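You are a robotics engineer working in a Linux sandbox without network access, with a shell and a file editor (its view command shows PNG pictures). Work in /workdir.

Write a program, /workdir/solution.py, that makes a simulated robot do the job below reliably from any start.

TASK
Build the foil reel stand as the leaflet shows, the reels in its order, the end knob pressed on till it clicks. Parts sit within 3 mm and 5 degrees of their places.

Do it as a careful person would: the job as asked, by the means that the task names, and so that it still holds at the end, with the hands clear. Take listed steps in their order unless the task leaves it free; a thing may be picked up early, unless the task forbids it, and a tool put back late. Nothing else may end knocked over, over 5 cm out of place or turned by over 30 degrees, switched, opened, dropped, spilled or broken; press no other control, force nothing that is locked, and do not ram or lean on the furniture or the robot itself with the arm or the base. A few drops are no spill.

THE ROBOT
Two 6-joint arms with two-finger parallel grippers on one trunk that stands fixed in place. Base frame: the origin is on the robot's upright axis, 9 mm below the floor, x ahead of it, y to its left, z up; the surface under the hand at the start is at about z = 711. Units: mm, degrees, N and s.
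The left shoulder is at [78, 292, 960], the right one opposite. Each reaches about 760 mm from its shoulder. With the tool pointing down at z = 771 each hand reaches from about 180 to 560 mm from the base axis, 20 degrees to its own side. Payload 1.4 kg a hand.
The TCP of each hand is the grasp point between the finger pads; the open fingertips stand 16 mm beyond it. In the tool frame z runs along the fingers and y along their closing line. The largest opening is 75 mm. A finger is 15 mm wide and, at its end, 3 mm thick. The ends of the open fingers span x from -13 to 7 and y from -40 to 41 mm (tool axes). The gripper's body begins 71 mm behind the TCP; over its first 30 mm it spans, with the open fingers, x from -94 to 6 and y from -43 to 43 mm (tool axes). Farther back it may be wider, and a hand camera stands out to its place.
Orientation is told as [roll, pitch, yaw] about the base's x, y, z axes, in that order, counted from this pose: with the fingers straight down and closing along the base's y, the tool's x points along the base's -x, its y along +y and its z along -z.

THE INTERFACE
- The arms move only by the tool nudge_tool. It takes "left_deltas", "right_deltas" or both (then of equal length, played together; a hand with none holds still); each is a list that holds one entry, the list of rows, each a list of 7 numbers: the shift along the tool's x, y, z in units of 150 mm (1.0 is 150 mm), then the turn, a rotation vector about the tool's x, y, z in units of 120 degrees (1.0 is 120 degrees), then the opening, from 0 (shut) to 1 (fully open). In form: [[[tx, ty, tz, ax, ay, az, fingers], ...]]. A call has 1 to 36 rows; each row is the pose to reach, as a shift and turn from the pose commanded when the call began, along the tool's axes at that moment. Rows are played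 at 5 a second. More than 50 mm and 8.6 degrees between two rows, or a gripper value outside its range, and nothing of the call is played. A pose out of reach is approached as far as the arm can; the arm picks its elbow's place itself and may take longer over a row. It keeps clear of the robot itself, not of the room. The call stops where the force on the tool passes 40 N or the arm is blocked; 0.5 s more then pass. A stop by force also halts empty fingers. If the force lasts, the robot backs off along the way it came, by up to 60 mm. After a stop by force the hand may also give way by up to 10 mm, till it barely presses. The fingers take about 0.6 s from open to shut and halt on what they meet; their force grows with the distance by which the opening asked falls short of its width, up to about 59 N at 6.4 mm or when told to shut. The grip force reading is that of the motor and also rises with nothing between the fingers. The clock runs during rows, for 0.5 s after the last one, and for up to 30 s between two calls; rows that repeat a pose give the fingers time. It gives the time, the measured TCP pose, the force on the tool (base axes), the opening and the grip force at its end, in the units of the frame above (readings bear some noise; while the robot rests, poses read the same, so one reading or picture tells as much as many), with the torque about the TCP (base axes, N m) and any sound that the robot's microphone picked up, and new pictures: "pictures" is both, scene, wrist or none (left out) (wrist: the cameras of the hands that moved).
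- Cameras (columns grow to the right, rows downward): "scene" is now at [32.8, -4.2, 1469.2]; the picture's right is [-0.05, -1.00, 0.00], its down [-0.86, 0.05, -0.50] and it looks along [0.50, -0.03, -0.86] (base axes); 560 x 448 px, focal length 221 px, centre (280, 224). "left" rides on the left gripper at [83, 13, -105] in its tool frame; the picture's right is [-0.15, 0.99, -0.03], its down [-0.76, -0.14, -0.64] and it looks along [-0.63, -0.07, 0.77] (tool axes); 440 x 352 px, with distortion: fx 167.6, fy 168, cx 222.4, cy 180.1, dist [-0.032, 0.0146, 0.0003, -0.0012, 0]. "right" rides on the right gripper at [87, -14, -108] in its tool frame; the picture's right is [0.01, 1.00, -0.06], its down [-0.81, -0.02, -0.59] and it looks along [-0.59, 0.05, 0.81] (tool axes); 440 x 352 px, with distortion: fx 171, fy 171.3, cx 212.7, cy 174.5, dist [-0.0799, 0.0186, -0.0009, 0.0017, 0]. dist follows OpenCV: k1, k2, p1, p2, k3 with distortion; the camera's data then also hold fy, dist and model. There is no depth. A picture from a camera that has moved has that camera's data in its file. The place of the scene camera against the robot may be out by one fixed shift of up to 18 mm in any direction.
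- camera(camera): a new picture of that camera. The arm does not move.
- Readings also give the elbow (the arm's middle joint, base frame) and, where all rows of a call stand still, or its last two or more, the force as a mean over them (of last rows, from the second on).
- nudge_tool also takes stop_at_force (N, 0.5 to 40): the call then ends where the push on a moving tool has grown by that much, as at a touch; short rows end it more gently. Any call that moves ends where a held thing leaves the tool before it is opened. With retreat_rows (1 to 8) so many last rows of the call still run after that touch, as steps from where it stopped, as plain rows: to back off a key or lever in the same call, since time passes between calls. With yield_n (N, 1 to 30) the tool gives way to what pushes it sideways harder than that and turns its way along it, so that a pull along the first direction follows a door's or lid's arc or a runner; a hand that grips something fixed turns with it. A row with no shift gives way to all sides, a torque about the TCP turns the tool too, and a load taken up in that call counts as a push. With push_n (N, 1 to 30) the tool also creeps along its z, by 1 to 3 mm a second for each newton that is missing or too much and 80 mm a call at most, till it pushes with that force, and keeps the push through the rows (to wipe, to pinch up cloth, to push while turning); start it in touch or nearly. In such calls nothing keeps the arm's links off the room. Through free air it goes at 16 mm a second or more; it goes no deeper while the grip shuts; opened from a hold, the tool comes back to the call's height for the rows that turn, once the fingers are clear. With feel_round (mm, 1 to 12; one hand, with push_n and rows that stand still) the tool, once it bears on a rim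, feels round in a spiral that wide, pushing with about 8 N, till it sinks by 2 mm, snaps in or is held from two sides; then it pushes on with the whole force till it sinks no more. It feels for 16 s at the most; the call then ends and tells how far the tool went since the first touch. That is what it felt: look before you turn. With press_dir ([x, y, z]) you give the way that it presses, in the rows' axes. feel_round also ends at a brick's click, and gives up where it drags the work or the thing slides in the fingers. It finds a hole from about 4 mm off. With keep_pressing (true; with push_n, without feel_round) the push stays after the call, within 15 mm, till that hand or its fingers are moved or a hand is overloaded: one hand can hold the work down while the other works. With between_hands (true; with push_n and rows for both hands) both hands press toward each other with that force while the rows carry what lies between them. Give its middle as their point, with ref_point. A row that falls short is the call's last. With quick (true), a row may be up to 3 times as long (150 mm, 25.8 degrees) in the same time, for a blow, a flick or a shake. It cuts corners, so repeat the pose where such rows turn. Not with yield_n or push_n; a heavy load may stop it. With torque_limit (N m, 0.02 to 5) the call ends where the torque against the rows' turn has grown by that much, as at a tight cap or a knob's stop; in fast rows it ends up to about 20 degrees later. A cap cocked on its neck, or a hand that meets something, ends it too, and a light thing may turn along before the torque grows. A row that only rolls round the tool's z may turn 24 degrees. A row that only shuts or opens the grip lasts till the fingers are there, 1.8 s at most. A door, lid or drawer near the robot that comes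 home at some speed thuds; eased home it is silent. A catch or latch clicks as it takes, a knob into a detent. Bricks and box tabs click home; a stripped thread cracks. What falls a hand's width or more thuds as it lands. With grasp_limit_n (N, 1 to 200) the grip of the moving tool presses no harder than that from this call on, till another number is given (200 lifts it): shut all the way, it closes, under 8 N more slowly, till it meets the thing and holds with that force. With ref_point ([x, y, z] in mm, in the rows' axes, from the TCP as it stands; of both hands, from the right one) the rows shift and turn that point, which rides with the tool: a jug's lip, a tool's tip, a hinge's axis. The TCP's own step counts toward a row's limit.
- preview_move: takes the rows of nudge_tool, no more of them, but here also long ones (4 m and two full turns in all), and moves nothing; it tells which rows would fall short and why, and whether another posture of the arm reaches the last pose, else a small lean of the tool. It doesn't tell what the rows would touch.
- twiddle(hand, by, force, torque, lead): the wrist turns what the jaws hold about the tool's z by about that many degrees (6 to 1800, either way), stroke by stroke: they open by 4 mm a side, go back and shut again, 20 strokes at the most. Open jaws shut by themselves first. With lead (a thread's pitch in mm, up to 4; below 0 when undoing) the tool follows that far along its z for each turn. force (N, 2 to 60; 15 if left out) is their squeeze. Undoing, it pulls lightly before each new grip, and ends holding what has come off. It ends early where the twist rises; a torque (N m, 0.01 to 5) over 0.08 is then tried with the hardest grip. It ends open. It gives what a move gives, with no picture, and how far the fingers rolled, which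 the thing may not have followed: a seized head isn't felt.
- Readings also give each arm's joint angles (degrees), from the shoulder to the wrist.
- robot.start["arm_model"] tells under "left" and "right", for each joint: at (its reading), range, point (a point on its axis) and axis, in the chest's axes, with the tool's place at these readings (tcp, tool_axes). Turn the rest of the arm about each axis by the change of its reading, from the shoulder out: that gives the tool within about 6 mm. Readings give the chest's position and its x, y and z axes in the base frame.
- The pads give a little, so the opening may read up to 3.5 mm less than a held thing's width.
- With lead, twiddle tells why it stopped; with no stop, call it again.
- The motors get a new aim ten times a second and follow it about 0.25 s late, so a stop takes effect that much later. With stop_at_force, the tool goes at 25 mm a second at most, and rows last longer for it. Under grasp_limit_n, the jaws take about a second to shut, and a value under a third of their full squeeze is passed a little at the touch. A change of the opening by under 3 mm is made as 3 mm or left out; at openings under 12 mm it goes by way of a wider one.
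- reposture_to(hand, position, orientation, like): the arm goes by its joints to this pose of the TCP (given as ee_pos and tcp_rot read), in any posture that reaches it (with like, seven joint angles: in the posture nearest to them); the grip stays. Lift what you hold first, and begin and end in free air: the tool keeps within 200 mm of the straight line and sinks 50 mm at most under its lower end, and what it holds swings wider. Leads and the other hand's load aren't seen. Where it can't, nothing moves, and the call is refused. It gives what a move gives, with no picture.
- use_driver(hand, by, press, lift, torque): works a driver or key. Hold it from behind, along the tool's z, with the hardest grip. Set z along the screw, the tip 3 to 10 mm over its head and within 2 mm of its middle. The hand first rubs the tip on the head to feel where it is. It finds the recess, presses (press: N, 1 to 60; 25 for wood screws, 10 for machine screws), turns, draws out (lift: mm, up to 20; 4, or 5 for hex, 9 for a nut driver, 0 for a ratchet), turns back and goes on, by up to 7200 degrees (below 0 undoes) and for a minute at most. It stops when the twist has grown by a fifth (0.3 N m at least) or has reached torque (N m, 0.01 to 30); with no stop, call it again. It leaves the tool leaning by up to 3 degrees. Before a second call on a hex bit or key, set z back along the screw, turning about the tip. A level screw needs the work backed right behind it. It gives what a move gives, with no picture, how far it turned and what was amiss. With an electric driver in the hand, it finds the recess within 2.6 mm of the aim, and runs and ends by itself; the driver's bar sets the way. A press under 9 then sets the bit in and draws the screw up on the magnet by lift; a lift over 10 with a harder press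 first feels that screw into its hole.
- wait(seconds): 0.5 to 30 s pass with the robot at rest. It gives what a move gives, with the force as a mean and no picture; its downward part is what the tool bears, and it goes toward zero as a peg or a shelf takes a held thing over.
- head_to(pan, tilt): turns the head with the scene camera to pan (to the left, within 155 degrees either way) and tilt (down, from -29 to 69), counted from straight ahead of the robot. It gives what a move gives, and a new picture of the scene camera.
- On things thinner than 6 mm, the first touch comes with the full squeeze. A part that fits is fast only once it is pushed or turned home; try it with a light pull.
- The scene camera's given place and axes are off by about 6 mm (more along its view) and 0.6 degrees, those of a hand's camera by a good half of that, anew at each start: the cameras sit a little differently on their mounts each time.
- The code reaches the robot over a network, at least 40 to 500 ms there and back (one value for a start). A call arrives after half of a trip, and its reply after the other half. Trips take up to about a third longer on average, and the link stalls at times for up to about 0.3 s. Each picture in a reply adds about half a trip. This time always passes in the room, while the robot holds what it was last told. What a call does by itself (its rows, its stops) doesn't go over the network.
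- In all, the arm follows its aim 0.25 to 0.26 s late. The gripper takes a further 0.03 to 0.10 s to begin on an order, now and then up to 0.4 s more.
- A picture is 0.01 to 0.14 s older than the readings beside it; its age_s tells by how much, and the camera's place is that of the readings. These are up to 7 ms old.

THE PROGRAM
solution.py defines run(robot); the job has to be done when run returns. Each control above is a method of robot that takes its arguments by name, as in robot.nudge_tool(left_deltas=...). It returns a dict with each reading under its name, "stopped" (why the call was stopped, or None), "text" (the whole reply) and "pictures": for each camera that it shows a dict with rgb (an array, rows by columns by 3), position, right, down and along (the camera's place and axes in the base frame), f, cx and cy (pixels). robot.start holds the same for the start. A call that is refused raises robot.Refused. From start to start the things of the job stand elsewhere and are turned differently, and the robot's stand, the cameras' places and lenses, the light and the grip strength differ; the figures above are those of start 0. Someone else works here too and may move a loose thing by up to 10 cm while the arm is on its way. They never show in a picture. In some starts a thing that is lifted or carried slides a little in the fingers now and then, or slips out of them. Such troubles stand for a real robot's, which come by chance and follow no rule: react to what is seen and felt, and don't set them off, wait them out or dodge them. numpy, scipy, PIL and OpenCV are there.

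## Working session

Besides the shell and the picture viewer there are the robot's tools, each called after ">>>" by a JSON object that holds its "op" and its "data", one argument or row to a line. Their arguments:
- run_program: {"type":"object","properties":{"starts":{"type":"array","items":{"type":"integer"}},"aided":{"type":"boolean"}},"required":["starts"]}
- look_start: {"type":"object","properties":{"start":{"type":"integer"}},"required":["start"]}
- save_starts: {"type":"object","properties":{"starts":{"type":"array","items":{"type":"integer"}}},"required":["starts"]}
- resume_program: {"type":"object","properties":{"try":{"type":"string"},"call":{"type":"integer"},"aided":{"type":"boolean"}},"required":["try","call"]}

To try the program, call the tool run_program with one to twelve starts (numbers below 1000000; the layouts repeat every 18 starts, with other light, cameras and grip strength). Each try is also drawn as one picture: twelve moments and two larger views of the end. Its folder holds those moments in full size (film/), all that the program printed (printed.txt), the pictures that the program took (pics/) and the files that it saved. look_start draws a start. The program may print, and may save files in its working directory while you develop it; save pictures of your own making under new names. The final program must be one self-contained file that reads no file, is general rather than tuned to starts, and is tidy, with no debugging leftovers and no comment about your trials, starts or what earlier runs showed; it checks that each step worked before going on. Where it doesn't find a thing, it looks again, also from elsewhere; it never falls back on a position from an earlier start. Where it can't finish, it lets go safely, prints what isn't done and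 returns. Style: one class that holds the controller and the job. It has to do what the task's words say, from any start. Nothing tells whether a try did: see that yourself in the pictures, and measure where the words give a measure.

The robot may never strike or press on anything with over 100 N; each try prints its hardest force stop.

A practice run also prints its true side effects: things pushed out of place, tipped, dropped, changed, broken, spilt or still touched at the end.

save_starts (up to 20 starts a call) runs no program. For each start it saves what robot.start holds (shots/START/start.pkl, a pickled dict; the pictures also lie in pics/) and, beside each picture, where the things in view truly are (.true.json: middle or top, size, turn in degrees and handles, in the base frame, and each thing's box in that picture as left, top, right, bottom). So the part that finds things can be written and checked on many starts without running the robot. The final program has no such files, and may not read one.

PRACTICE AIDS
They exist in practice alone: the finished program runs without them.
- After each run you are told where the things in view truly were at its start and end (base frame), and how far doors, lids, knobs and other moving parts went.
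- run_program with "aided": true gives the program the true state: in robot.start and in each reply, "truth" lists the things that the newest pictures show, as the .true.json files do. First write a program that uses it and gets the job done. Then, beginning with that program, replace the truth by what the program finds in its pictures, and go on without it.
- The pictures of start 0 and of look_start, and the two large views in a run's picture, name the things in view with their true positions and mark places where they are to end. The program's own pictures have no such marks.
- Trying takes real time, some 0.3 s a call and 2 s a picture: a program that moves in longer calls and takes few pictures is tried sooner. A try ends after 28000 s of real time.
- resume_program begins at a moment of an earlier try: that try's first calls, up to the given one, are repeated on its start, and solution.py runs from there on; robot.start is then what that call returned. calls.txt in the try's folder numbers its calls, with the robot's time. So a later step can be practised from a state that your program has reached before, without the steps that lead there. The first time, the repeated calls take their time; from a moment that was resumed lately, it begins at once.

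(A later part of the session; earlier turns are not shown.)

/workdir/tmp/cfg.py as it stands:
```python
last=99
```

```bash
cd /workdir && cat src/plan.py && cat tmp/dev.py && cat go.sh sm lg dry.sh
```

```text
# Planning. Hands, arms and what they carry count as balls: x, y, z and radius.
# For each kind of part: the grip's force, its weight (N), how high above it and how far along it the hand comes and goes,
# and how far it is drawn straight out of its seat.
HANDLING = {'base': (200, 2.8, 55, 0, 25), 'cheek': (200, 0.5, 68, 0, 35), 'spindle': (200, 1.2, 45, 12, 30), 'knob': (200, 0.1, 45, -12, 25),
            'bar': (200, 0.5, 45, 0, 35), **dict.fromkeys(REELS, (15, 0.6, 70, 0, 30))}
HANDLING = {kind: SimpleNamespace(**dict(zip(('force', 'weight', 'hover', 'aside', 'lift'), row))) for kind, row in HANDLING.items()}
SPARE_OPENING = 15.0
BRACE_WAY = np.array([-20, -15, 50])
HANDS = {'spindle': ['right'], 'knob': ['left']}
AXIS_Z = BASE_TOP + HOLE_Z - HOLE_R + SHAFT_R
TROUGH_Z = RAIL_TOP + np.sqrt(REEL_R ** 2 - RAIL_IN ** 2)
REEL_PITCH = 32.0
HEAD_X = POCKET_X + CHEEK_A


def hand_balls(gap):
    balls = [(-44, 0, z, 33) for z in (-115, -140, -165)] + [(88, 0, -112, 28), (45, 0, -125, 20), (10, 0, -130, 20)]
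    balls += list(product((-82, -63, -44, -25, -6), (-31, -10, 10, 31), [-83], [13])) + list(product(range(-84, 8, 15), range(-30, 31, 15), [-71], [8]))
    for z in (14.5, 9, 3, -4, -12, -21, -31, -42, -58):
        near, far, radius = (np.interp(-z, (-16, 13, 40, 55), column) for column in ((7, 8, 10, 12), (-8, -26, -49, -92), (1.6, 3.2, 7.5, 11.5)))
        along = np.linspace(far + radius, near - radius, int((near - far) / max(4, 1.6 * radius)))
        balls += list(product(along, (-gap / 2 - radius, gap / 2 + radius), [z], [radius]))
    return np.array(balls, float)


def part_balls(item, spacing=9):
    """Small balls that cover a part's outline, in its own frame."""
    points = np.vstack([edge_points(thing(item.kind, pose(), item.scale), eye, spacing)[0] for eye in (1000 * Y, 1000 * Z)])
    points = points[np.unique(np.round(2 * points / spacing), axis=0, return_index=True)[1]]
    return np.c_[points, np.zeros(len(points))]


def carry_balls(frames, balls):
    centres = carry(frames, balls[..., :3])
    return np.concatenate([centres, np.broadcast_to(balls[..., 3:], centres.shape[:-1] + (1,))], -1)


def arm_balls(arm, q):
    """The balls of an arm, its hand and what that holds, at a stack of joint readings."""
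    points, _, tools = chain(arm.hand, q + bend(arm, q, arm.errors))
    shares = np.linspace(0, 1, 6)[:, None]
    links = np.concatenate([points[:, k, None] * (1 - shares) + points[:, k + 1, None] * shares for k in (1, 2, 3)], 1)[:, 2:]
    foot = mount(arm.hand, arm.errors)
    balls = [np.dstack([carry(foot, links), np.full(links.shape[:2], 42)]), carry_balls(foot @ tools, hand_balls(max(arm.gap, arm.opening)))]
    if arm.held:
        balls.append(carry_balls(foot @ tools @ arm.grip, part_balls(arm.held)))
    return np.concatenate(balls, 1)


def clearance(balls, items, table=True):
    """For each set of balls, its distance to the table and these things, up to 40 mm."""
    flat = balls.reshape(-1, 4)
    least = np.minimum(flat[:, 2] - flat[:, 3], 40) if table else np.full(len(flat), 40.0)
    for item in items:
        local = carry(inverse(placed(item)), flat[:, :3])
        corners = np.vstack([body.corners for body in item.shape])
        near = np.nonzero(np.maximum(corners.min(0) - local, local - corners.max(0)).max(1) * item.scale - flat[:, 3] < least)[0]
        for body in item.shape:
            if not body.painted:
                apart = (local[near] @ body.planes[:, :3].T + body.planes[:, 3]).max(1) * item.scale - flat[near, 3]
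                least[near] = np.minimum(least[near], apart)
    return least.reshape(balls.shape[:-1]).min(-1)


def balls_apart(balls, others):
    """For each set of balls, its distance to one other set."""
    distance, nearest = cKDTree(others[:, :3]).query(balls[..., :3], k=4)
    return (distance - others[nearest, 3] - balls[..., 3:]).min((-1, -2))


def tool_of(arm):
    return true_poses(arm, arm.errors)[0]


def hand_of(arm):
    return SimpleNamespace(kind='hand', pose=tool_of(arm), scale=1.0, shape=hand_shape(arm.gap))


def limbs_of(arm):
    points = carry(mount(arm.hand, arm.errors), chain(arm.hand, arm.q + bend(arm, arm.q, arm.errors))[0])
    tool = tool_of(arm)
    links = [(points[k], points[k + 1], 48) for k in (1, 2, 3)] + [(carry(tool, (0, 0, -125)), carry(tool, (80, 0, -115)), 26)]
    shape = [rod('hand', start - radius * unit(end - start), end + radius * unit(end - start), radius) for start, end, radius in links]
    return SimpleNamespace(kind='hand', pose=pose(), scale=1.0, shape=shape)


def readings_for(arm, tools):
    """The joint readings at which the tool truly has these poses over the table."""
    true = joints_for(arm.hand, inverse(mount(arm.hand, arm.errors)) @ tools)
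    return true - bend(arm, true - bend(arm, true, arm.errors), arm.errors)


def strain(arm, tools):
    """A cost that grows as the joints near their limits."""
    q = joints_for(arm.hand, inverse(mount(arm.hand, arm.errors)) @ tools) - arm.errors[:6]
    margin = np.minimum(q - LOW, HIGH - q) - 5
    return np.where(margin.min(-1) > 0, 2 * np.exp(-np.abs(margin) / 10).sum(-1) + stretch(q) / 25, np.inf)


def crowding(room, least=-0.5):
    """A cost that grows as the clearance shrinks."""
    return np.where(room > least, 2 * np.exp(-np.abs(room - least) / 2.5), np.inf)


def raised(frames, height):
    return pose(Z * height) @ frames


def leeway(item):
    """The way by which the tool leaves a part; it comes the same way."""
    return Z * HANDLING[item.kind].hover + item.pose[:3, 0] * HANDLING[item.kind].aside


def likenesses(kind):
    """The turns that leave a part looking the same, with a cost for each."""
    rolls = (0, -12, 12, -24, 24) if kind in (*REELS, 'knob', 'spindle') else [0]
    pairs = np.array(list(product(rolls, [0] if kind in ('base', 'knob', 'spindle') else [0, 180])))
    return turned(X, pairs[:, 0]) @ turned(Z, pairs[:, 1]), (pairs[:, 0] / 30) ** 2


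def grasps(item):
    """The ways to hold a part: the tool's poses in its frame, the widths that are gripped, and their costs."""
    rows = [((x, 0, 10), 0, pitch, 2 * REEL_R, (pitch / 40 + 0.2) ** 2) for x, pitch in zip((5, 3.5, 2.5, 1.5, 0.5, 0.5, 3), range(20, -41, -10))]
    if item.kind == 'base':
        wall = BASE_A - POCKET_X - POCKET_A
        rows = [((x, 0, BASE_TOP + 18.5), yaw, pitch, 2 * RAIL_OUT, abs(pitch + 15) / 100 + abs(x) / 20)
                for x, yaw, pitch in product((0, -20, 20), (0, 180), (15, 0, -15, -30))]
        rows += [((s * (BASE_A - wall / 2), 0, BASE_TOP + 3), yaw, pitch, wall, 1.5) for s, yaw, pitch in product((-1, 1), (-90, 90), (-10, -25, -40))]
    if item.kind == 'bar':
        rows = [((x, 0, z), 0, pitch, 2 * BAR_B, abs(pitch + 15) / 100 + abs(x) / 30 + (z - 11.5) / 8)
                for x, z, pitch in product((0, -25, 25, -50, 50), (11.5, 15.5), (25, 10, 0, -15, -30, -42, -52))]
    if item.kind == 'cheek':
        rows = [((0, 0, 60), 90, pitch, 2 * CHEEK_A, abs(pitch + 15) / 100) for pitch in (25, 10, -5, -15, -25, -35, -48)]
    if item.kind == 'spindle':
        rows = [((18.5, 0, 5), 180, pitch, 2 * HEAD_R, (pitch + 70) / 50) for pitch in (-38, -45)]
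        rows += [((16.5, 0, 5), 0, pitch, 2 * HEAD_R, (32 - pitch) / 50) for pitch in (12, 22, 32)]
    if item.kind == 'knob':
        rows = [((-7, 0, 12.6), 0, pitch, 2 * KNOB_R, (pitch + 45) / 50) for pitch in (-30, -38, -45)]
    return SimpleNamespace(tools=np.array([pose(np.multiply(at, item.scale), tool_axes(0, pitch, yaw)) for at, yaw, pitch, _, _ in rows]),
                           widths=np.array([row[3] * item.scale for row in rows]), costs=np.array([row[4] for row in rows]))


def pinched(grip, planned):
    """A part's pose in the tool's frame once the pads have squared it as in the planned grip."""
    return moved(pose(), change_to(pose(), grip @ inverse(planned)) * [1, 0, 1, 0, 1, 0]) @ planned


def viewpoints(arm, target, sight):
    """Postures, with their costs, in which the hand's camera has a point in plain view."""
    rows = np.array(list(product((-35, 0, 35), (-65, -50, -30, -10, 10), range(-150, 151, 25), (170, 210, 260))))
    axes = turn(np.outer(rows[:, 2], Z)) @ turn(np.outer(rows[:, 1], Y)) @ turn(np.outer(rows[:, 0], X)) @ DOWN
    lines = axes @ unit(np.array([-0.35, 0, 0.94]))
    tools = pose(target - rows[:, 3:] * lines - axes @ arm.eye[:3, 3], axes)
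    costs = strain(arm, tools) + 12 * (1 - lines @ sight) + rows[:, 3] / 80
    return zip(costs[costs < 12], readings_for(arm, tools[costs < 12]))


def seats(order, scale):
    """For each step, the part's name and its poses in the stand's frame: seated, and two on its way in."""
    steps = [('base', 0, 0, 20 * Z, 40 * Z)] + [(f'cheek {k}', s * POCKET_X, BASE_TOP, 20 * Z, 45 * Z) for k, s in ((1, 1), (2, -1))]
    steps += [(order[k], x, TROUGH_Z, aside * X + 4 * Z, aside * X + 105 * Z) for k, x, aside in ((0, -48.5, 7), (3, 49.3, -7), (2, 17.5, -6), (1, -15.5, 0))]
    steps += [('spindle', HEAD_X, AXIS_Z, 100 * X, (SHAFT + 20) * X), ('knob', -HEAD_X - KNOB_HALF - 1, AXIS_Z, -30 * X, 35 * (Z - X)),
              ('bar', 0, BASE_TOP + CHEEK_TOP + BAR_C, 22 * Z, 40 * Z)]
    return [(name, pose(scale * (np.array([x, 0, z]) + [0 * Z, near, far]))) for name, x, z, near, far in steps]


def grasp_balls(width):
    return np.vstack([hand_balls(width + SPARE_OPENING), hand_balls(width + 3)])


def hold_costs(arm, item, frames, obstacles):
    """For each of a part's likenesses and each grasp, the cost of holding it at all these frames."""
    (turns, costs), holds = likenesses(item.kind), grasps(item)
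    tools = frames[:, None, None] @ turns[:, None] @ holds.tools
    costs = costs[:, None] + holds.costs / 2 + (strain(arm, tools).max(0) if arm else 0)
    within = np.isfinite(costs)
    if within.any():
        balls = carry_balls(tools[:, within], np.array([grasp_balls(width) for width in holds.widths])[np.nonzero(within)[1]])
        costs[within] += crowding(clearance(balls, [other for other in obstacles if other is not item]).min(0))
        costs[within] += crowding(clearance(balls, [other for other in obstacles if other.kind in ('trunk', 'leaflet')], False).min(0), 12)
    return costs


def approach(item, frame):
    """A part's poses that stand for the hand's way to it."""
    return np.array([frame, raised(frame, HANDLING[item.kind].hover)])


def best_hold(arms, item, start, frames, obstacles):
    """The best way to take a part at its start and bring it to these frames: cost, arm, grasp, and the part's likeness at both ends."""
    turns, holds, options = likenesses(item.kind)[0], grasps(item), []
    for arm in arms:
        picks, places = hold_costs(arm, item, approach(item, start), obstacles), hold_costs(arm, item, frames, obstacles)
        costs = picks.min(0) + places.min(0)
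        g = costs.argmin()
        options.append(SimpleNamespace(cost=costs[g], arm=arm, grasp=holds.tools[g], width=holds.widths[g],
                                       first=turns[picks[:, g].argmin()], last=turns[places[:, g].argmin()]))
    return min(options, key=lambda option: option.cost)


def bracing(arm, base, obstacles):
    """The cost and the tool's pose for shut fingertips that stand on the base's left end."""
    rows = np.array(list(product((-32, -42), (-20, 0, 20), (-10, -25, -35, -45), range(-30, 121, 30))))
    tools = base.pose @ np.array([pose(base.scale * np.array([-97, y, BASE_TOP]), tool_axes(*angles)) for y, *angles in rows]) @ pose((-6, 0, -16))
    way = np.array([tools, pose(base.pose[:3, :3] @ BRACE_WAY) @ tools])
    room = clearance(carry_balls(way, hand_balls(0)), [item for item in obstacles if item is not base]).min(0)
    costs = strain(arm, way).max(0) + crowding(room / 2, 2) + np.abs(rows[:, :3]) @ (0.02, 0.02, 0.01)
    return costs.min(), tools[costs.argmin()]


def free_places(item, obstacles, depth, yaws):
    """Poses on the table at which a thing has room, and their costs."""
    rows = np.array(list(product(range(240, 680, 20), range(-440, 441, 20), [item.pose[2, 3]], yaws)))
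    places = pose(rows[:, :3]) @ turned(Z, rows[:, 3])
    outline = carry_balls(places, part_balls(item, 25))
    inside = sample(depth, (outline[..., 1::-1] - GRID[0, 0, ::-1]) / CELL).min(1)
    costs = crowding(np.minimum(clearance(outline, [other for other in obstacles if other is not item], False), inside) / 3, 2.5)
    return places[np.isfinite(costs)], costs[np.isfinite(costs)]


def move_costs(arms, item, frames, places, obstacles):
    """For each place, about what it costs to bring a thing between it and these frames in one grip."""
    holds, least = likenesses(item.kind)[0][:, None] @ grasps(item).tools, np.full(len(places), np.inf)
    for arm in arms:
        ends = hold_costs(arm, item, frames, obstacles).min(0)
        for g in np.argsort(ends)[:min(16, np.isfinite(ends).sum())]:
            tools = places[:, None] @ holds[:, g]
            least = np.minimum(least, ends[g] + np.maximum(strain(arm, tools), strain(arm, raised(tools, 55))).min(1))
    return least


def staging_place(arms, item, frames, obstacles, depth):
    """The cost and the best place at which to set a thing down and take it anew on its way to these frames."""
    places, costs = free_places(item, obstacles, depth, range(0, 360, 30))
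    rough = costs + sum(move_costs(arms, item, ends, places, obstacles) for ends in (approach(item, item.pose), frames))
    options = [(np.inf, None)]
    for k in np.argsort(rough)[:min(150, np.isfinite(rough).sum())]:
        legs = (item.pose, approach(item, places[k])), (places[k], frames)
        options.append((costs[k] + sum(best_hold(arms, item, *leg, obstacles).cost for leg in legs), places[k]))
        if np.isfinite([cost for cost, _ in options]).sum() > 10:
            break
    return min(options, key=lambda option: option[0])


def choose_site(arms, things, steps, depth):
    """The cost and the base's pose at which all these steps are easiest."""
    base = things['base']
    sites, totals = free_places(base, things.values(), depth, range(-130, -49, 10))
    totals = np.r_[0, totals + 1 + np.minimum(move_costs(arms.values(), base, approach(base, base.pose), sites, things.values()), 3)]
    sites = np.concatenate([base.pose[None], sites])
    built, waiting, choices = [thing('base', pose(), base.scale)], [item for item in things.values() if item is not base], []
    for name, frames in steps:
        item = things.get(name) or thing(name, None, base.scale)
        waiting, turns, holds = [other for other in waiting if other is not item], likenesses(item.kind)[0], grasps(item)
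        tools = frames[::2, None, None] @ turns[:, None] @ holds.tools
        own, options = hold_costs(None, item, frames, built), []
        for arm in [arms[hand] for hand in HANDS.get(item.kind, SIDE)]:
            picks = np.zeros(own.shape) if name == 'bar' else hold_costs(arm, item, approach(item, item.pose), waiting)
            for k, g in np.argwhere(np.isfinite(own + picks.min(0))):
                costs = np.full(len(sites), np.inf)
                costs[np.isfinite(totals)] = strain(arm, sites[np.isfinite(totals), None] @ tools[:, k, g]).max(1)
                pick = raised(pose(), 1000) if name == 'bar' else item.pose @ turns[picks[:, g].argmin()] @ holds.tools[g]
                options.append((own[k, g] + picks[:, g].min() + costs, tools[:, k, g], pick, holds.widths[g]))
        costs = np.array([option[0] for option in options] or [np.full(len(sites), np.inf)])
        totals = totals + costs.min(0)
        choices.append((options, costs, list(built), waiting))
        built.append(thing(item.kind, frames[0], base.scale))
    best, site = np.inf, None
    for index in np.argsort(totals)[:300]:
        total = totals[index]
        for options, costs, built, waiting in choices:
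            if total < best:
                _, tools, pick, width = options[costs[:, index].argmin()]
                total += crowding(min(clearance(carry_balls(sites[index] @ tools, grasp_balls(width)), waiting, False).min(),
                                      clearance(carry_balls(inverse(sites[index]) @ pick, grasp_balls(width)), built, False)) / 2, 3)
        if total < best:
            best, site = total, sites[index]
    return best, site
import pickle, os, sys, traceback, functools, time as _time
np.set_printoptions(precision=1,suppress=True,linewidth=200)
REC=[]; TRUTH={}; LOG=open('log.txt','w'); DEPTH=[0]
def log(*a): print(' '*DEPTH[0],*a,file=LOG,flush=True)
class Count:
    def __init__(s,r,n): s.r=r; s.n=n; s.start=r.start; s.Refused=r.Refused
    def __getattr__(s,k):
        def f(**o):
            s.n+=1; r=getattr(s.r,k)(**o)
            odd=[l for l in r['text'].split('\n') if l and not l.startswith(('time','stops so far','stopped in','taken','left_','right_','left joints','right joints','chest','head','pics','pict'))]
            if odd or r.get('stopped'): log('!!',s.n,k,r.get('stopped'),odd)
            if k=='camera' and r.get('truth'): TRUTH[s.n]=r['truth']
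            return r
        return f
def overlay(v,items,sc=2):
    im=cv2.resize(np.clip(v.rgb,0,255).astype(np.uint8),None,fx=sc,fy=sc,interpolation=cv2.INTER_CUBIC); eye=v.pose[:3,3]
    for it in items:
        P,_=edge_points(it,eye,max(1,2*norm(it.pose[:3,3]-eye)/v.focal[0])); d,_,_=cast(items+v.hands,eye,unit(P-eye))
        p=project(v,P[d>norm(P-eye,axis=1)-2]); p=p[in_picture(v,p)]
        for x,y in ((p+.5)*sc).astype(int): im[y,x]=(0,255,255)
    return im[::-1,::-1,::-1] if v.state else im[...,::-1]
_ro=read_order
def read_order(*a):
    r=_ro(*a); log('order',r); return r
FITS=[]; LAST=[None]; _ft=fit_things
def fit_things(*a):
    r=_ft(*a); FITS.append('%.2f/%d'%(r.share,r.count)); return r
Trouble.__init__=lambda s,m: LAST.__setitem__(0,(m,[f.name for f in traceback.extract_stack()[-5:-1]]))
class Dev(Builder):
    def checkpoint(s,name,**more):
        d={k:v for k,v in vars(s).items() if k not in('robot','reply')}; d['calls']=s.robot.n; d.update(more)
        pickle.dump(d,open(f'ck_{s.robot.n}.pkl','wb')); log('== CK',s.robot.n,name,'t',s.reply['time'] if hasattr(s,'reply') else '')
    def look(s,arm):
        v=super().look(arm); v.n=s.robot.n
        if not v.match or norm(v.surprise[:3])>2.5: log(v.n,'look',arm.hand,len(v.spots),v.match and v.surprise)
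        return v
    def refit(s,items,views,*d,**k):
        p0=items[0].pose; FITS.clear(); f=super().refit(items,views,*d,**k)
        log(s.robot.n,'fit',items[0].kind,*FITS,np.kron(np.eye(2),(k.get('axes') if k.get('axes') is not None else items[0].pose)[:3,:3].T)@change_to(p0,items[0].pose) if f else None)
        for v in views:
            if hasattr(v,'n'): pickle.dump((SimpleNamespace(**{k:(x.astype(np.uint8) if k=='rgb' else x) for k,x in vars(v).items() if k not in('even','opponent','likeness')}),s.things),open(f'v{v.n}.pkl','wb'))
        return f
    def settle(s,arm,goal,*a,**k):
        n=s.robot.n; e0=change_to(tool_of(arm),goal); r=super().settle(arm,goal,*a,**k); log(s.robot.n,'settle',e0,s.robot.n-n,'->%.1f'%r); return r
    def slide(s,arm,tools,*a,**k):
        r=super().slide(arm,tools,*a,**k); e=change_to(tools[-1],tool_of(arm))
        if norm(e)>3: log(s.robot.n,'slide',np.kron(np.eye(2),s.stand[0].pose[:3,:3].T)@e)
        return r
    def fingers(s,arm,o,*a,**k):
        t=tool_of(arm); r=super().fingers(arm,o,*a,**k); log(s.robot.n,'fingers',arm.hand,o,arm.gap,s.reply[arm.hand+'_gripper_force'],change_to(t,tool_of(arm))[:3]); return r
    def offset(s,item,f):
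        r=super().offset(item,f); log(s.robot.n,'offset',item.kind,r); return r
    def read(s,r):
        super().read(r); REC.append({h:(np.array(a.aim),a.q,a.sure,r[h+'_force'],r[h+'_ft_torque'],a.held and a.held.kind) for h,a in s.arms.items()}|{'n':s.robot.n})
    def do_step(s,k):
        s.checkpoint(s.steps[k][0],k=k); return super().do_step(k)
    def recover(s):
        log(s.robot.n,'RECOVER',LAST[0]); s.checkpoint('recover',k=len(s.stand)-(len(s.stand)==1 and not any(a.held for a in s.arms.values()))); return super().recover()
    def bear(s,arm,f):
        t=tool_of(arm); f0=arm.burden; super().bear(arm,f); R=s.stand[0].pose[:3,:3]; log(s.robot.n,'bear',arm.hand,f0@R,f@R,change_to(t,tool_of(arm))[:3]@R)
    def gauge_reels(s):
        r=super().gauge_reels(); log(s.robot.n,'gauge',r[1]); return r
    def find_again(s,item):
        p=item.pose; super().find_again(item); log(s.robot.n,'found',item.kind,change_to(p,item.pose))
def run(robot):
    cfg={'ck':None,'last':99,'code':None}; exec(open('/workdir/tmp/cfg.py').read(),cfg)
    try:
        if cfg['ck']:
            b=Dev.__new__(Dev); vars(b).update(pickle.load(open(cfg['ck'],'rb'))); b.robot=Count(robot,b.calls); b.reply=robot.start; first=b.k
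            for t in b.things.values(): t.shape=shape_of(t.kind)
            b.order=[b.steps[k][0] for k in (3,6,5,4)]; b.steps=seats(b.order,b.scale); b.lost=getattr(b,'lost',[])
        else:
            b=Dev(Count(robot,0)); b.prepare(); first=0; log([n for n,_ in b.steps[3:7]],round(b.scale,3))
        if cfg['code']: exec(cfg['code'],dict(globals(),b=b))
        for k in range(first,min(10,cfg['last']+1)): b.do_step(k)
        b.checkpoint('end',k=cfg['last']+1)
        if cfg['last']==99: b.finish()
    except Exception:
        log('EXC',[(f.name,f.lineno) for f in traceback.extract_tb(sys.exc_info()[2])][-4:],repr(sys.exc_info()[1])); print('failed')
    if robot.start.get('truth'): b.robot.camera(camera='scene')
    pickle.dump(REC,open('rec.pkl','wb')); pickle.dump(TRUTH,open('truth.pkl','wb'))
#!/bin/bash
# go.sh LAST [run call [codefile]]
cd /workdir; echo "last=$1" > tmp/cfg.py; [ -n "$2" ] && echo "ck='$(ls -d /workdir/runs/$2*|tail -1)/ck_$3.pkl'" >> tmp/cfg.py; [ -n "$4" ] && echo "code=open('/workdir/$4').read()" >> tmp/cfg.py; python3 build.py tmp/dev.py; python3 -m pyflakes solution.py 2>/dev/null | head
#!/bin/bash
# summary of a batch
cd /workdir; for d in runs/$1_*; do echo "$d: $(grep '== CK' $d/log.txt | grep -v recover | awk '{printf "%s%s ",substr($4,1,2),$3}')"; grep -E "RECOVER|EXC|found|!!|fit.*None${2:+|$2}" $d/log.txt | grep -v "heard: snap" | sed 's/  */ /g; s/-0\. /0 /g; s/\. / /g; s/\[ /[/' | tr -d "'" | cut -c1-170 | head -${3:-9}; done
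#!/bin/bash
cd /workdir; d=$(ls -d runs/*${1:+_start$1} | sort | tail -1); echo $d; tail -n ${2:-200} $d/log.txt | sed 's/  */ /g; s/-0\. /0 /g; s/\. / /g; s/\[ /[/'
cd /workdir; (./py tmp/dry.py 9 0 1 2 3 4 5 6 7 8 > tmp/o1 2>&1 &  ./py tmp/dry.py 9 9 10 11 12 13 14 15 16 17 > tmp/o2 2>&1; wait); cat tmp/o1 tmp/o2 | sed -E 's/ (cop|dar|red|sil):([lr])-?[0-9]+/ \2/g'
```

```bash
cd /workdir && sed -n 280,432p src/job.py
```

```text
        views = []
        for stops in zip(SURVEY, SURVEY[::-1]):
            self.glide({hand: [posture(hand, stop)] for hand, stop in zip(SIDE, stops)})
            views += [view for view in map(self.hand_view, self.arms.values()) if view.match]
        self.marks, found = survey_fit(scene, views, self.marks, TABLE)
        for hand, arm in self.arms.items():
            arm.errors, arm.doubt = found[hand]
        for view in views:
            view.state.errors = self.arms[view.state.hand].errors
            view.hands = [hand_of(view.state)]
        for view in [scene] + views:
            balance(view)
        self.scene, self.depth = scene, table_depth(self.marks)
        self.things['trunk'] = thing('trunk', pose(found['left'][0][12:15]))
        return [scene] + views

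    def find_all(self, views):
        for kind in ('leaflet', 'base', 'cheek rack', 'bar', 'reel rack', 'knob', 'spindle rack'):
            found = find_group(views, kind, self.others(), (self.depth > -25) | (kind == 'leaflet'), self.scale)
            if not found:
                raise Trouble(f'the {kind} was not found')
            self.things.update(found)
            self.scale = found['base'].scale if kind == 'base' else self.scale
            self.depth = table_depth(self.marks, self.others())

    def find_again(self, item):
        """Searches for a thing that is no longer where it was, from one more side each time."""
        group, views = self.stand if item is self.stand[0] else [item], [self.overview()]
        for sight in (X - 2 * Z, Y - Z, -Y - Z):
            views += self.observe(self.free_arms(), item.pose[:3, 3], sight)
            found = find_group(views, item.kind, self.others(*group), self.depth > -25, self.scale)
            if found:
                motion = found[item.kind].pose @ inverse(item.pose)
                for member in group:
                    member.pose = motion @ member.pose
                return
        raise Trouble(f'the {item.kind} was not found')

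    def refit(self, items, views, *deviations, axes=None):
        """Corrects the pose of some things, by more than these deviations only where that fits clearly better; tells whether they are there."""
        before = best = [item.pose for item in items]
        share, count = 0.47, 8
        for widening in (1, 4):
            if share < 0.9:
                set_poses(items, before)
                fit = fit_things(views, items, self.others(*items), widening ** 2 * spread_of(*deviations, axes=axes))
                if fit.share > share + 0.08 and fit.count > count:
                    best, share, count = [item.pose for item in items], fit.share, 0.8 * fit.count
        set_poses(items, best)
        return best is not before

    def missing(self, item):
        """Notes that a thing has to be searched for."""
        self.lost.append(item)
        return Trouble(f'the {item.kind} is not where it was')

    def refit_stand(self, views, along=2.0, across=2.0):
        """Corrects the stand's pose by its base and cheeks; gives its shift along its own axes."""
        before, rigid = self.stand[0].pose, self.stand[:3]
        if not self.refit(rigid, views, along, *across * np.array([1, 0.1, 0.03, 0.03, 0.5]), axes=before):
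            raise self.missing(rigid[0])
        for item in self.stand[3:]:
            item.pose = rigid[0].pose @ inverse(before) @ item.pose
        return (inverse(before) @ rigid[0].pose)[:3, 3]

    def refit_held(self, arm, views):
        """Corrects how a part sits in the fingers."""
        self.refit([arm.held], views, 1.5, 0.4, 2.0, 0.4, 1.5, 0.4, axes=tool_of(arm))
        arm.grip = inverse(tool_of(arm)) @ arm.held.pose

    def observe(self, arms, target, sight):
        """Looks at a point, as nearly along a line of sight as one of these arms can."""
        options = [(cost, k, q) for k, arm in enumerate(arms) for cost, q in viewpoints(arm, target, unit(sight))]
        for _, k, q in sorted(options, key=lambda option: option[0]):
            if clearance(arm_balls(arms[k], q[None]), self.others())[0] > 22:
                if self.other(arms[k]).opening:
                    self.park(self.other(arms[k]))
                if self.room(arms[k], q[None])[0] < 22:
                    continue
                self.travel(arms[k], q)
                return [self.look(arms[k])]
        return []

    # Handling
    def pinch(self, item, hold):
        """Closes the fingers on a part as planned; gives its pose in the tool's frame."""
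        arm, handling = hold.arm, HANDLING[item.kind]
        if not np.isfinite(hold.cost):
            raise Trouble(f'no arm can take the {item.kind} to its place')
        if self.other(arm).opening:
            self.park(self.other(arm))
        arm.opening = min(75, hold.width + SPARE_OPENING)
        self.travel(arm, readings_for(arm, pose(leeway(item)) @ item.pose @ hold.first @ hold.grasp))
        views = [self.look(arm)]
        if any(item is part for part in self.stand):
            self.refit_stand(views)
        elif not self.refit([item], views, 1.2, 1.2, 0.3, 0, 0, 1, axes=pose()):
            raise self.missing(item)
        tool = item.pose @ hold.first @ hold.grasp
        self.slide(arm, [pose(0.75 * leeway(item)) @ tool, tool])
        self.settle(arm, tool, tolerance=(0.8, 0.8, 1.1, 1.2, 1.2, 1))
        self.fingers(arm, 0, handling.force)
        if abs(arm.gap + 1 - hold.width) > 4:
            raise Trouble(f'the fingers missed the {item.kind}')
        return pinched(inverse(tool_of(arm)) @ item.pose @ hold.first, inverse(hold.grasp)) @ inverse(hold.last)

    def pinch_in_stand(self, item, arms):
        """Closes one of these hands on a part of the stand; gives that arm."""
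        hold = best_hold(arms, item, item.pose, item.pose[None], self.others())
        hold.arm.grip = self.pinch(item, hold)
        hold.arm.burden_at = hold.arm.grip[:3, 3]
        return hold.arm

    def fetch(self, item, frames):
        """Lifts a part, held so that it can be brought to these frames; gives the arm that holds it."""
        for arm in self.arms.values():
            if arm.held is item:
                return arm
        arms = [arm for arm in self.free_arms() if arm.hand in HANDS.get(item.kind, SIDE)]
        hold = best_hold(arms, item, item.pose, frames, self.others())
        if hold.cost > 4 and item.kind in ('base', 'bar'):
            cost, place = staging_place(arms, item, frames, self.others(), self.depth)
            if cost < hold.cost:
                self.shift(item, place)
                hold = best_hold(arms, item, item.pose, frames, self.others())
        arm, handling = hold.arm, HANDLING[item.kind]
        arm.grip, arm.held = self.pinch(item, hold), item
        arm.burden, arm.burden_at = -Z * handling.weight, carry(arm.grip, item.shape[0].middle * self.scale)
        self.slide(arm, [raised(tool_of(arm), handling.lift)])
        return arm

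    def tools_for(self, arm, frames):
        """The tool poses at which the held part has these poses in the stand's frame."""
        return self.stand[0].pose @ frames @ inverse(arm.grip)

    def align(self, arm, frame, point, tolerance, tries=10):
        """Settles the held part at a pose in the stand's frame, as measured at a point of the part."""
        return self.settle(arm, self.tools_for(arm, frame), carry(arm.grip, point * self.scale), tolerance, self.stand[0].pose, tries)

    def offset(self, item, frame):
        """How far a part lies from a pose in the stand's frame."""
        return change_to(frame, inverse(self.stand[0].pose) @ item.pose)

    def bear(self, arm, burden):
        """Stays in place while the force on the hand changes to this one."""
        start, aims = arm.q, []
        for arm.burden in np.linspace(arm.burden, burden, int(norm(burden - arm.burden) / 2) + 3)[1:]:
            aims.append(aims_for(arm, start, np.zeros(6)))
        self.play({arm.hand: aims})

    def release(self, arm, way):
        """Opens the fingers and draws the hand away."""
        if norm(arm.burden) > 3:
```

```bash
cd /workdir && cat src/find.py src/fit.py
```

```text
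# Finding things: the colours of all views are laid on level planes and matched with a thing's footprint.
# A footprint lists patches: materials, height, middle, half size and weight.
LOG_OPPONENT = np.array([[0.333, 0.333, 0.333], [0.707, -0.707, 0], [0.408, 0.408, -0.816]], np.float32)
CELL = 3.0
GRID = np.stack(np.meshgrid(np.arange(100, 1060, CELL), np.arange(-760, 680, CELL), indexing='ij'), -1)
RACK_SLOTS = (-93, -31, 31, 93)


def stands_out(materials, height, half, middle=(0, 0), weight=1.0):
    return [(materials, height, middle, half, weight), (materials, height, middle, np.add(half, 20), -0.8 * weight)]


def printed(material, places, weight):
    return [(material, z, (x, y), (8, 4), weight) for x, y, z in carry(SHEET, np.c_[places, np.zeros(len(places))])]


FOOTPRINTS = {
    'base': stands_out('brown', 15, (98, 50)) + [('green', 17, (0, -51), (95, 4), 0.5)],
    'bar': stands_out('yellow', 12, (87, 11)),
    'knob': stands_out('blue', 17, (10, 10)),
    'cheek rack': stands_out('black', 8, (56, 32), weight=0.4) + [
        patch for x in (-34, 34) for z in (40, 85) for patch in stands_out('wood', z, (6, 24), (x, 0), 0.2)],
    'reel rack': stands_out('black', 5, (128, 24), weight=0.8) + [('red copper dark', 35, (x, 0), (12, 22), 0.2) for x in RACK_SLOTS],
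    'spindle rack': stands_out('black', 3, (100, 15), (-90, 0), 2.0) + [('black', 22, (12, 0), (10, 10), 0.3), ('steel', 22, (-88, 0), (80, 4), 0.15)],
    'leaflet': printed('blue', [(-169, 62), (-118, 128)], 0.2) + printed('ink', [(-154, 195), (30, 50), (154, 83), (154, 50)], 0.1) + printed(
        'paper', [(-160, 160), (154, 160), (50, 115), (154, 115), (50, 20), (154, 20)], 0.05)}


def likeness(view, material):
    """How well each pixel's colour suits a material, from 0 to 1."""
    if material not in view.likeness:
        wanted = LOG_OPPONENT @ np.log(np.array(COLOURS[material]) + 15.0)
        hue, tint = unit(wanted[1:]), norm(wanted[1:])
        scales = np.array([0.25 + 0.3 * tint, 0.05 + 0.22 * tint, 0.03 + 0.1 * tint])
        axes = np.array([[1, 0, 0], [0, hue[0], hue[1]], [0, -hue[1], hue[0]]]) / scales[:, None]
        apart = (((np.log(view.even + 15) @ LOG_OPPONENT.T - wanted) @ axes.T) ** 2).sum(2)
        view.likeness[material] = (1 / (1 + (apart / 7) ** 3)).astype(np.float32)
    return view.likeness[material]


def unhidden(view, items):
    """The pixels in which none of these things shows."""
    pixels = pixel_grid(view, 4)
    owner = cast(items, view.pose[:3, 3], unit(rays(view, pixels)) @ view.pose[:3, :3].T)[2].reshape(pixels.shape[:2])
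    return cv2.resize((owner < 0).astype(np.float32), None, fx=4, fy=4)


def search(views, footprint, known, allowed, count=1):
    """The best places on the table for a footprint, with their scores, leaving out what known things hide."""
    masks = [unhidden(view, known + view.hands) for view in views]
    levels = {}
    for materials, height in {patch[:2] for patch in footprint}:
        total, weights = 0, 0.5
        for view, mask in zip(views, masks):
            pixels = project(view, np.dstack([GRID, np.full(GRID.shape[:2], height)]))
            weight = sample(mask, pixels) * in_picture(view, pixels) * (1 if view.state else 3)
            total = total + weight * sample(np.max([likeness(view, name) for name in materials.split()], 0), pixels)
            weights = weights + weight
        levels[materials, height] = np.square(total / weights).astype(np.float32)
    reach = CELL * (1 + max(norm(np.abs(middle) + half) for _, _, middle, half, _ in footprint) // CELL)
    around = np.stack(np.meshgrid(*[np.arange(-reach, reach + 1, CELL)] * 2, indexing='ij'), -1)
    yaws, scores = np.arange(0, 360, 5 if reach > 60 else 90), []
    for yaw in yaws:
        local, kernels = around @ turn(Z * yaw)[:2, :2], dict.fromkeys(levels, 0)
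        for materials, height, middle, half, weight in footprint:
            inside = np.clip((half - np.abs(local - middle)) / CELL + 0.5, 0, 1).prod(2)
            kernels[materials, height] += weight * inside / inside.sum()
        scores.append(allowed * sum(cv2.filter2D(levels[key], -1, kernel, borderType=cv2.BORDER_CONSTANT) for key, kernel in kernels.items()))
    scores, found = np.array(scores), []
    for _ in range(count):
        k, i, j = np.unravel_index(scores.argmax(), scores.shape)
        found.append((scores[k, i, j], pose(np.r_[GRID[i, j], 0], turn(Z * yaws[k]))))
        scores[np.cos(np.radians(yaws - yaws[k])) > 0.8, max(i - 8, 0):i + 9, max(j - 8, 0):j + 9] = 0
    return found


def table_depth(marks, items=()):
    """How far each cell of the grid lies inside the part of the table that these spots and things mark out."""
    inner = marks[[len(near) > 3 for near in cKDTree(marks).query_ball_point(marks, 36)]]
    feet = [carry(placed(item), item.shape[0].corners) for item in items]
    sides = ConvexHull(np.vstack([inner] + [corners[corners[:, 2] < 12, :2] for corners in feet])).equations
    return -(GRID @ sides[:, :2].T + sides[:, 2]).max(2)


def colour_score(views, material, points):
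    """How well the colour at each of these points suits a material, over all views."""
    pixels = [project(view, points) for view in views]
    seen = np.array([in_picture(view, at) for view, at in zip(views, pixels)])
    return (seen * [sample(likeness(view, material), at) for view, at in zip(views, pixels)]).sum(0) / (seen.sum(0) + 0.1)


def socket_score(views, frame):
    """How much darker than its rim the middle of a knob's face is, beyond what shade explains."""
    points, score = carry(frame, np.vstack([X * KNOB_HALF, circle(X * KNOB_HALF, X, 9.5, 8)])), 0.0
    for view in views:
        pixels, facing = project(view, points), unit(view.pose[:3, 3] - points[0]) @ frame[:3, 0]
        if facing > 0.25 and in_picture(view, pixels).all() and sample(likeness(view, 'blue'), pixels[1:]).mean() > 0.4:
            light = sample(view.even, pixels).mean(1) + 5
            score += facing * (0.85 - light[0] / np.median(light[1:]))
    return score


def group_of(kind, frame, scale, views):
    """The things, by name, that a footprint at this place stands for."""
    members = {kind: (kind, 0, 0)}
    if kind == 'bar':
        members = {'bar': ('bar', 0, BAR_C * scale)}
    if kind == 'knob':
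        members = {'knob': ('knob', 0, 17.3 * scale), 'knob rack': ('knob rack', 0, 0)}
    if kind == 'cheek rack':
        members.update({f'cheek {k + 1}': ('cheek', x * scale, 4 + TENON * scale) for k, x in enumerate((-35, 35))})
    if kind == 'spindle rack':
        members['spindle'] = ('spindle', 0, 21.2 * scale)
    if kind == 'reel rack':
        points = carry(frame, list(product(RACK_SLOTS, (-15, 0, 15), (35, 45, 55))))
        scores = np.array([colour_score(views, name, points).reshape(4, -1).mean(1) for name in REELS])
        slots = max(permutations(range(4)), key=lambda order: scores[range(4), order].sum())
        members.update({name: (name, RACK_SLOTS[slot], 34.6 * scale) for name, slot in zip(REELS, slots)})
    return {name: thing(sort, frame @ pose((x, 0, z)), scale) for name, (sort, x, z) in members.items()}


def find_group(views, kind, known, allowed, scale):
    """The things of this kind that the views bear out best, or an empty dict."""
    best, found = 0.0, {}
    places = search(views, FOOTPRINTS[kind], known, allowed, 3 if kind.endswith('rack') else 1)
    for (score, frame), yaw in product(places, range(0, 180, 30) if kind == 'knob' else [0]):
        group = group_of(kind, frame @ turned(Z, yaw), scale, views)
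        items = list(group.values())
        fit_things(views, items, known, spread_of(7, 7, 0, 0, 0, 12 if kind == 'knob' else 3), 3 if kind in ('base', 'leaflet') else 1e-3)
        parts = [item for item in items if not item.kind.endswith('rack')]
        fits = [fit_things(views, [item], known + [other for other in items if other is not item],
                           spread_of(1.5, 1.5, 0.5 * (len(items) > 1), 0, 0, 1.5)) for item in parts]
        borne = score * sum(fit.share ** 2 * fit.count for fit in fits)
        if score > 0.15 and min(fit.share for fit in fits) > 0.5 and borne > best:
            best, found = borne, group
    if 'knob' in found:
        found['knob'].pose = max(found['knob'].pose @ turned(Z, [0, 180]), key=lambda frame: socket_score(views, frame))
    return found


def read_order(views, leaflet, others):
    """The reels' order in the leaflet's third and seventh picture, and how clearly it beats the next."""
    inks = np.array([(0.55, 0.19, 0.22), (0.71, 0.35, 0.22), (0.36, 0.24, 0.19), (0.8, 0.77, 0.77)])
    misfit = np.zeros((4, 4))
    for height in (215.0, 79.0):
        places = [(31.5 + 12.2 * k, height - 2.8 * k, 0.5) for k in range(4)] + [(80, height + 28, 0.5)]
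        points = carry(placed(leaflet) @ SHEET, places)
        for view in views:
            eye, pixels = view.pose[:3, 3], project(view, points)
            pitch = norm(pixels[1] - pixels[0])
            free = cv2.erode(unhidden(view, others + view.hands), np.ones((9, 9)))
            if in_picture(view, pixels, 2).all() and (sample(free, pixels) > 0.9).all() and (eye - points[0]) @ leaflet.pose[:3, 1] < 0:
                colours = sample(blur(view.rgb, max(0.3, pitch / 8)), pixels)
                misfit += min(pitch / 8, 1) ** 2 * np.minimum(norm(((colours[:4] / (colours[4] + 1))[:, None] - inks) @ OPPONENT.T, axis=2), 0.3)
    ranked = sorted((misfit[range(4), order].sum(), order) for order in permutations(range(4)))
    return [REELS[k] for k in ranked[0][1]], (ranked[1][0] - ranked[0][0]) / (ranked[0][0] + 0.3)


def gauge_reel(view, frame, scale, others):
    """How far along its axis a reel lies from this pose, by the band of even colour that its rim makes."""
    eye, xs = view.pose[:3, 3], np.arange(-26, 26.1, 0.25)
    outward = unit(carry(inverse(frame), eye) * [0, 1, 1]) @ turn(np.outer(np.arange(-50, 51, 5), X))
    points = carry(frame, scale * (xs[:, None, None] * X + REEL_R * outward))
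    pixels, lines = project(view, points), (points - eye).reshape(-1, 3)
    seen = in_picture(view, pixels, 1) & (cast(others + view.hands, eye, unit(lines))[0] > norm(lines, axis=1) - 8).reshape(pixels.shape[:2])
    colours, core = sample(view.even, pixels) @ OPPONENT.T, seen.all(1) & (np.abs(xs) < 8)
    if core.sum() < 30:
        return None
    band = np.median(colours[core], 0)
    apart = norm(blur(colours - band, 1.0), axis=2).mean(1) / (0.25 * norm(band, axis=1).mean() + 2)
    alike = np.where(seen.all(1), 1 / (1 + apart ** 3), 0.5)
    sums = np.convolve(alike, np.ones(int(8 * REEL_HALF) + 1), 'valid')
    return scale * (sums.argmax() - len(sums) // 2) / 4

# Fitting models to pictures by their edges. Brightness counts less than hue, as the cloth is spotted in grey.
OPPONENT = np.array([[0.2, 0.2, 0.2], [0.8, -0.8, 0], [0.45, 0.45, -0.9]], np.float32)
PALETTE = np.array(list(COLOURS.values()), float)
STEP = 0.5


def balance(view):
    """Evens out a picture's light and colour cast by the cloth between its spots."""
    white = np.percentile(view.rgb, 85, axis=(0, 1)) + 1
    if len(view.spots) > 5:
        between = on_level(view.pose, view.spots)[:, None] + circle(np.zeros(3), Z, 12.5, 9)
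        colours = np.median(sample(view.rgb, project(view, between)), 1) + 1
        unclipped = colours[colours.max(1) <= max(245, np.percentile(colours.max(1), 20))]
        nearness = 1 / (1 + (norm(pixel_grid(view, 8)[:, :, None] - pixels_of(view, view.spots), axis=3) / 30) ** 2) ** 2
        light = cv2.resize(nearness @ colours.mean(1) / nearness.sum(2), view.rgb.shape[1::-1])
        white = np.median(unclipped / unclipped.mean(1, keepdims=True), 0) * light[..., None]
    view.even = view.rgb * (185 / white).astype(np.float32)
    view.opponent, view.likeness = blur(view.even @ OPPONENT.T, 0.6), {}


def edge_probes(view, items, others, reach):
    """Visible edge points of some things, and how much each offset across the edge looks like it."""
    eye = view.pose[:3, 3]
    found = [edge_points(item, eye, max(2.0, 2.2 * norm(item.pose[:3, 3] - eye) / view.focal[0])) for item in items]
    points, tangents = (np.vstack(column) for column in zip(*found))
    pixels = project(view, points)
    along = project(view, points + 0.1 * tangents) - pixels
    size = norm(along, axis=1) * 10 * norm(points - eye, axis=1) / view.focal[0]
    keep = in_picture(view, pixels, 3) & (size > 0.1) & (points[:, 2] > -1)
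    if keep.sum() < 4:
        return None
    points, pixels, along, size = points[keep], pixels[keep], unit(along[keep]), size[keep]
    normals = along[:, ::-1] * [1, -1]
    beside = pixels + np.array([-0.35, 0.35, -1.8, 1.8, -4, 4])[:, None, None] * normals
    distance, material, _ = (a.reshape(6, -1) for a in cast(items + others, eye, unit(rays(view, beside)) @ view.pose[:3, :3].T))
    colours = (PALETTE @ OPPONENT.T)[material]
    jump = colours[1] - colours[0]
    keep = distance[:2].min(0) > norm(points - eye, axis=1) * 0.97
    keep &= (material[0] == material[2]) & (material[1] == material[3]) & (material[0] != material[1])
    keep &= (material != MATERIALS.index('hand'))[:4].all(0) | (material[:2] == MATERIALS.index('hand')).any(0)
    if keep.sum() < 4:
        return None
    points, pixels, along, normals, jump, size, material = (a[keep] for a in (points, pixels, along, normals, jump, size, material.T))
    offsets = np.arange(-reach - 1, reach + 1.01, STEP)
    line = pixels[:, None] + offsets[:, None] * normals[:, None]
    profile = sum(sample(view.opponent, line + shift * along[:, None]) for shift in (-0.9, 0, 0.9)) / 3
    slope = profile[:, 2:] - profile[:, :-2]
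    # Where hue differs, light and shade may turn the step in brightness either way.
    hued = norm(jump[:, 1:], axis=1) > 25
    vague = ~hued & (norm(jump, axis=1) < 35)
    signed = np.einsum('nkc,nc->nk', slope, unit(jump * np.where(hued[:, None], [0.3, 1, 1], 1)))
    response = np.where(vague[:, None], norm(slope, axis=2), np.maximum(signed, 0))
    strength = response / (response + np.maximum(0.07 * norm(jump, axis=1, keepdims=True), 4))
    peak = np.zeros(response.shape, bool)
    peak[:, 1:-1] = (response[:, 1:-1] > response[:, :-2]) & (response[:, 1:-1] >= response[:, 2:]) & (strength[:, 1:-1] > 0.3)
    before, after = np.roll(response, 1, 1), np.roll(response, -1, 1)
    at = offsets[1:-1] + STEP * np.clip((after - before) / (2 * np.maximum(2 * response - before - after, 1e-6)), -1, 1)
    by_point = np.stack([((project(view, points + 0.1 * axis) - pixels) * normals).sum(1) * 10 for axis in (X, Y, Z)], 1)
    return dict(points=points, by_point=by_point, strength=strength, merit=strength * peak, at=at, pixels=pixels, normals=normals,
                weight=np.minimum(size, 1) * np.where(vague, 0.3, 1))


def best_guess(slope, probes, spread):
    """The change of pose, drawn from this spread, that puts the most edges where the pictures have them."""
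    draws = np.random.default_rng(0).standard_normal((400, len(spread)))
    strength, middle, mean = probes['strength'], probes['strength'].shape[1] // 2, np.zeros(len(spread))
    tie = inverse(spread) / 2
    for width in (3.0, 2.0, 1.0, 0.6):
        smooth = np.pad(cv2.GaussianBlur(strength ** 2, (15, 1), width), ((0, 0), (1, 1)))
        tries = np.vstack([mean, mean + draws @ np.linalg.cholesky(spread).T])
        column = np.clip(np.rint(slope @ tries.T / STEP).astype(int) + middle + 1, 0, smooth.shape[1] - 1)
        best = tries[np.argsort((tries @ tie * tries).sum(1) - probes['weight'] @ np.take_along_axis(smooth, column, 1))[:16]]
        mean, spread = best[0], np.cov(best.T) + 0.05 * spread
    return mean


def fit_things(views, items, others, spread, scale_spread=1e-3):
    """Moves some things, as one body, onto their edges in the views.

    spread is the covariance of the first thing's shift and turn. Gives the share of the edge points
    that are borne out, their number, and the covariance that is left.
    """
    prior = np.diag(np.r_[np.full(6, 1e-6), scale_spread ** 2])
    prior[:6, :6] += spread
    total, result = np.zeros(7), SimpleNamespace(share=0.0, count=0, spread=spread, change=np.zeros(6))
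    for reach, width in ((14, 1.0), (6, 0.15), (3, 0), (3, 0)):
        found = [p for p in (edge_probes(view, items, others + view.hands, reach) for view in views) if p]
        if not found:
            break
        probes = {key: np.concatenate([p[key] for p in found]) for key in found[0]}
        origin, by_point, rows = items[0].pose[:3, 3].copy(), probes['by_point'], np.arange(len(probes['at']))
        slope = np.c_[by_point, np.radians(np.cross(probes['points'] - origin, by_point)),
                      ((probes['points'] - origin * [1, 1, 0]) * by_point).sum(1) / 100]
        change = best_guess(slope, probes, prior * width) if width else np.zeros(7)
        for gate in (1.5, 1.0, 0.7, 0.5):
            apart = probes['at'] - (slope @ change)[:, None]
            merit = probes['merit'] ** 2 / (1 + (apart / gate / 1.5) ** 2) ** 2
            pick = merit.argmax(1)
            weight = probes['weight'] * merit[rows, pick] / 0.45 ** 2
            firmness = slope.T @ (slope * weight[:, None]) + inverse(prior)
            change = np.linalg.solve(firmness, slope.T @ (weight * probes['at'][rows, pick]) - np.linalg.solve(prior, total))
        total += change
        motion = moved(pose(origin), change[:6]) @ pose(-origin)
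        for item in items:
            item.pose = motion @ moved(item.pose, np.r_[(item.pose[:3, 3] - origin * [1, 1, 0]) * change[6] / 100, 0, 0, 0])
            item.scale *= 1 + change[6] / 100
        borne = (np.abs(apart[rows, pick]) < 0.9) & (probes['merit'][rows, pick] > 0.4)
        result = SimpleNamespace(share=np.average(borne, weights=probes['weight']), count=probes['weight'].sum(),
                                 spread=inverse(firmness)[:6, :6], change=total[:6], probes=probes, apart=apart[rows, pick], borne=borne)
    return result


def spread_of(*deviations, axes=None):
    """A pose's covariance from six deviations along these axes."""
    basis = np.kron(np.eye(2), np.eye(3) if axes is None else axes[:3, :3])
    return basis @ np.diag(np.square(deviations)) @ basis.T
```

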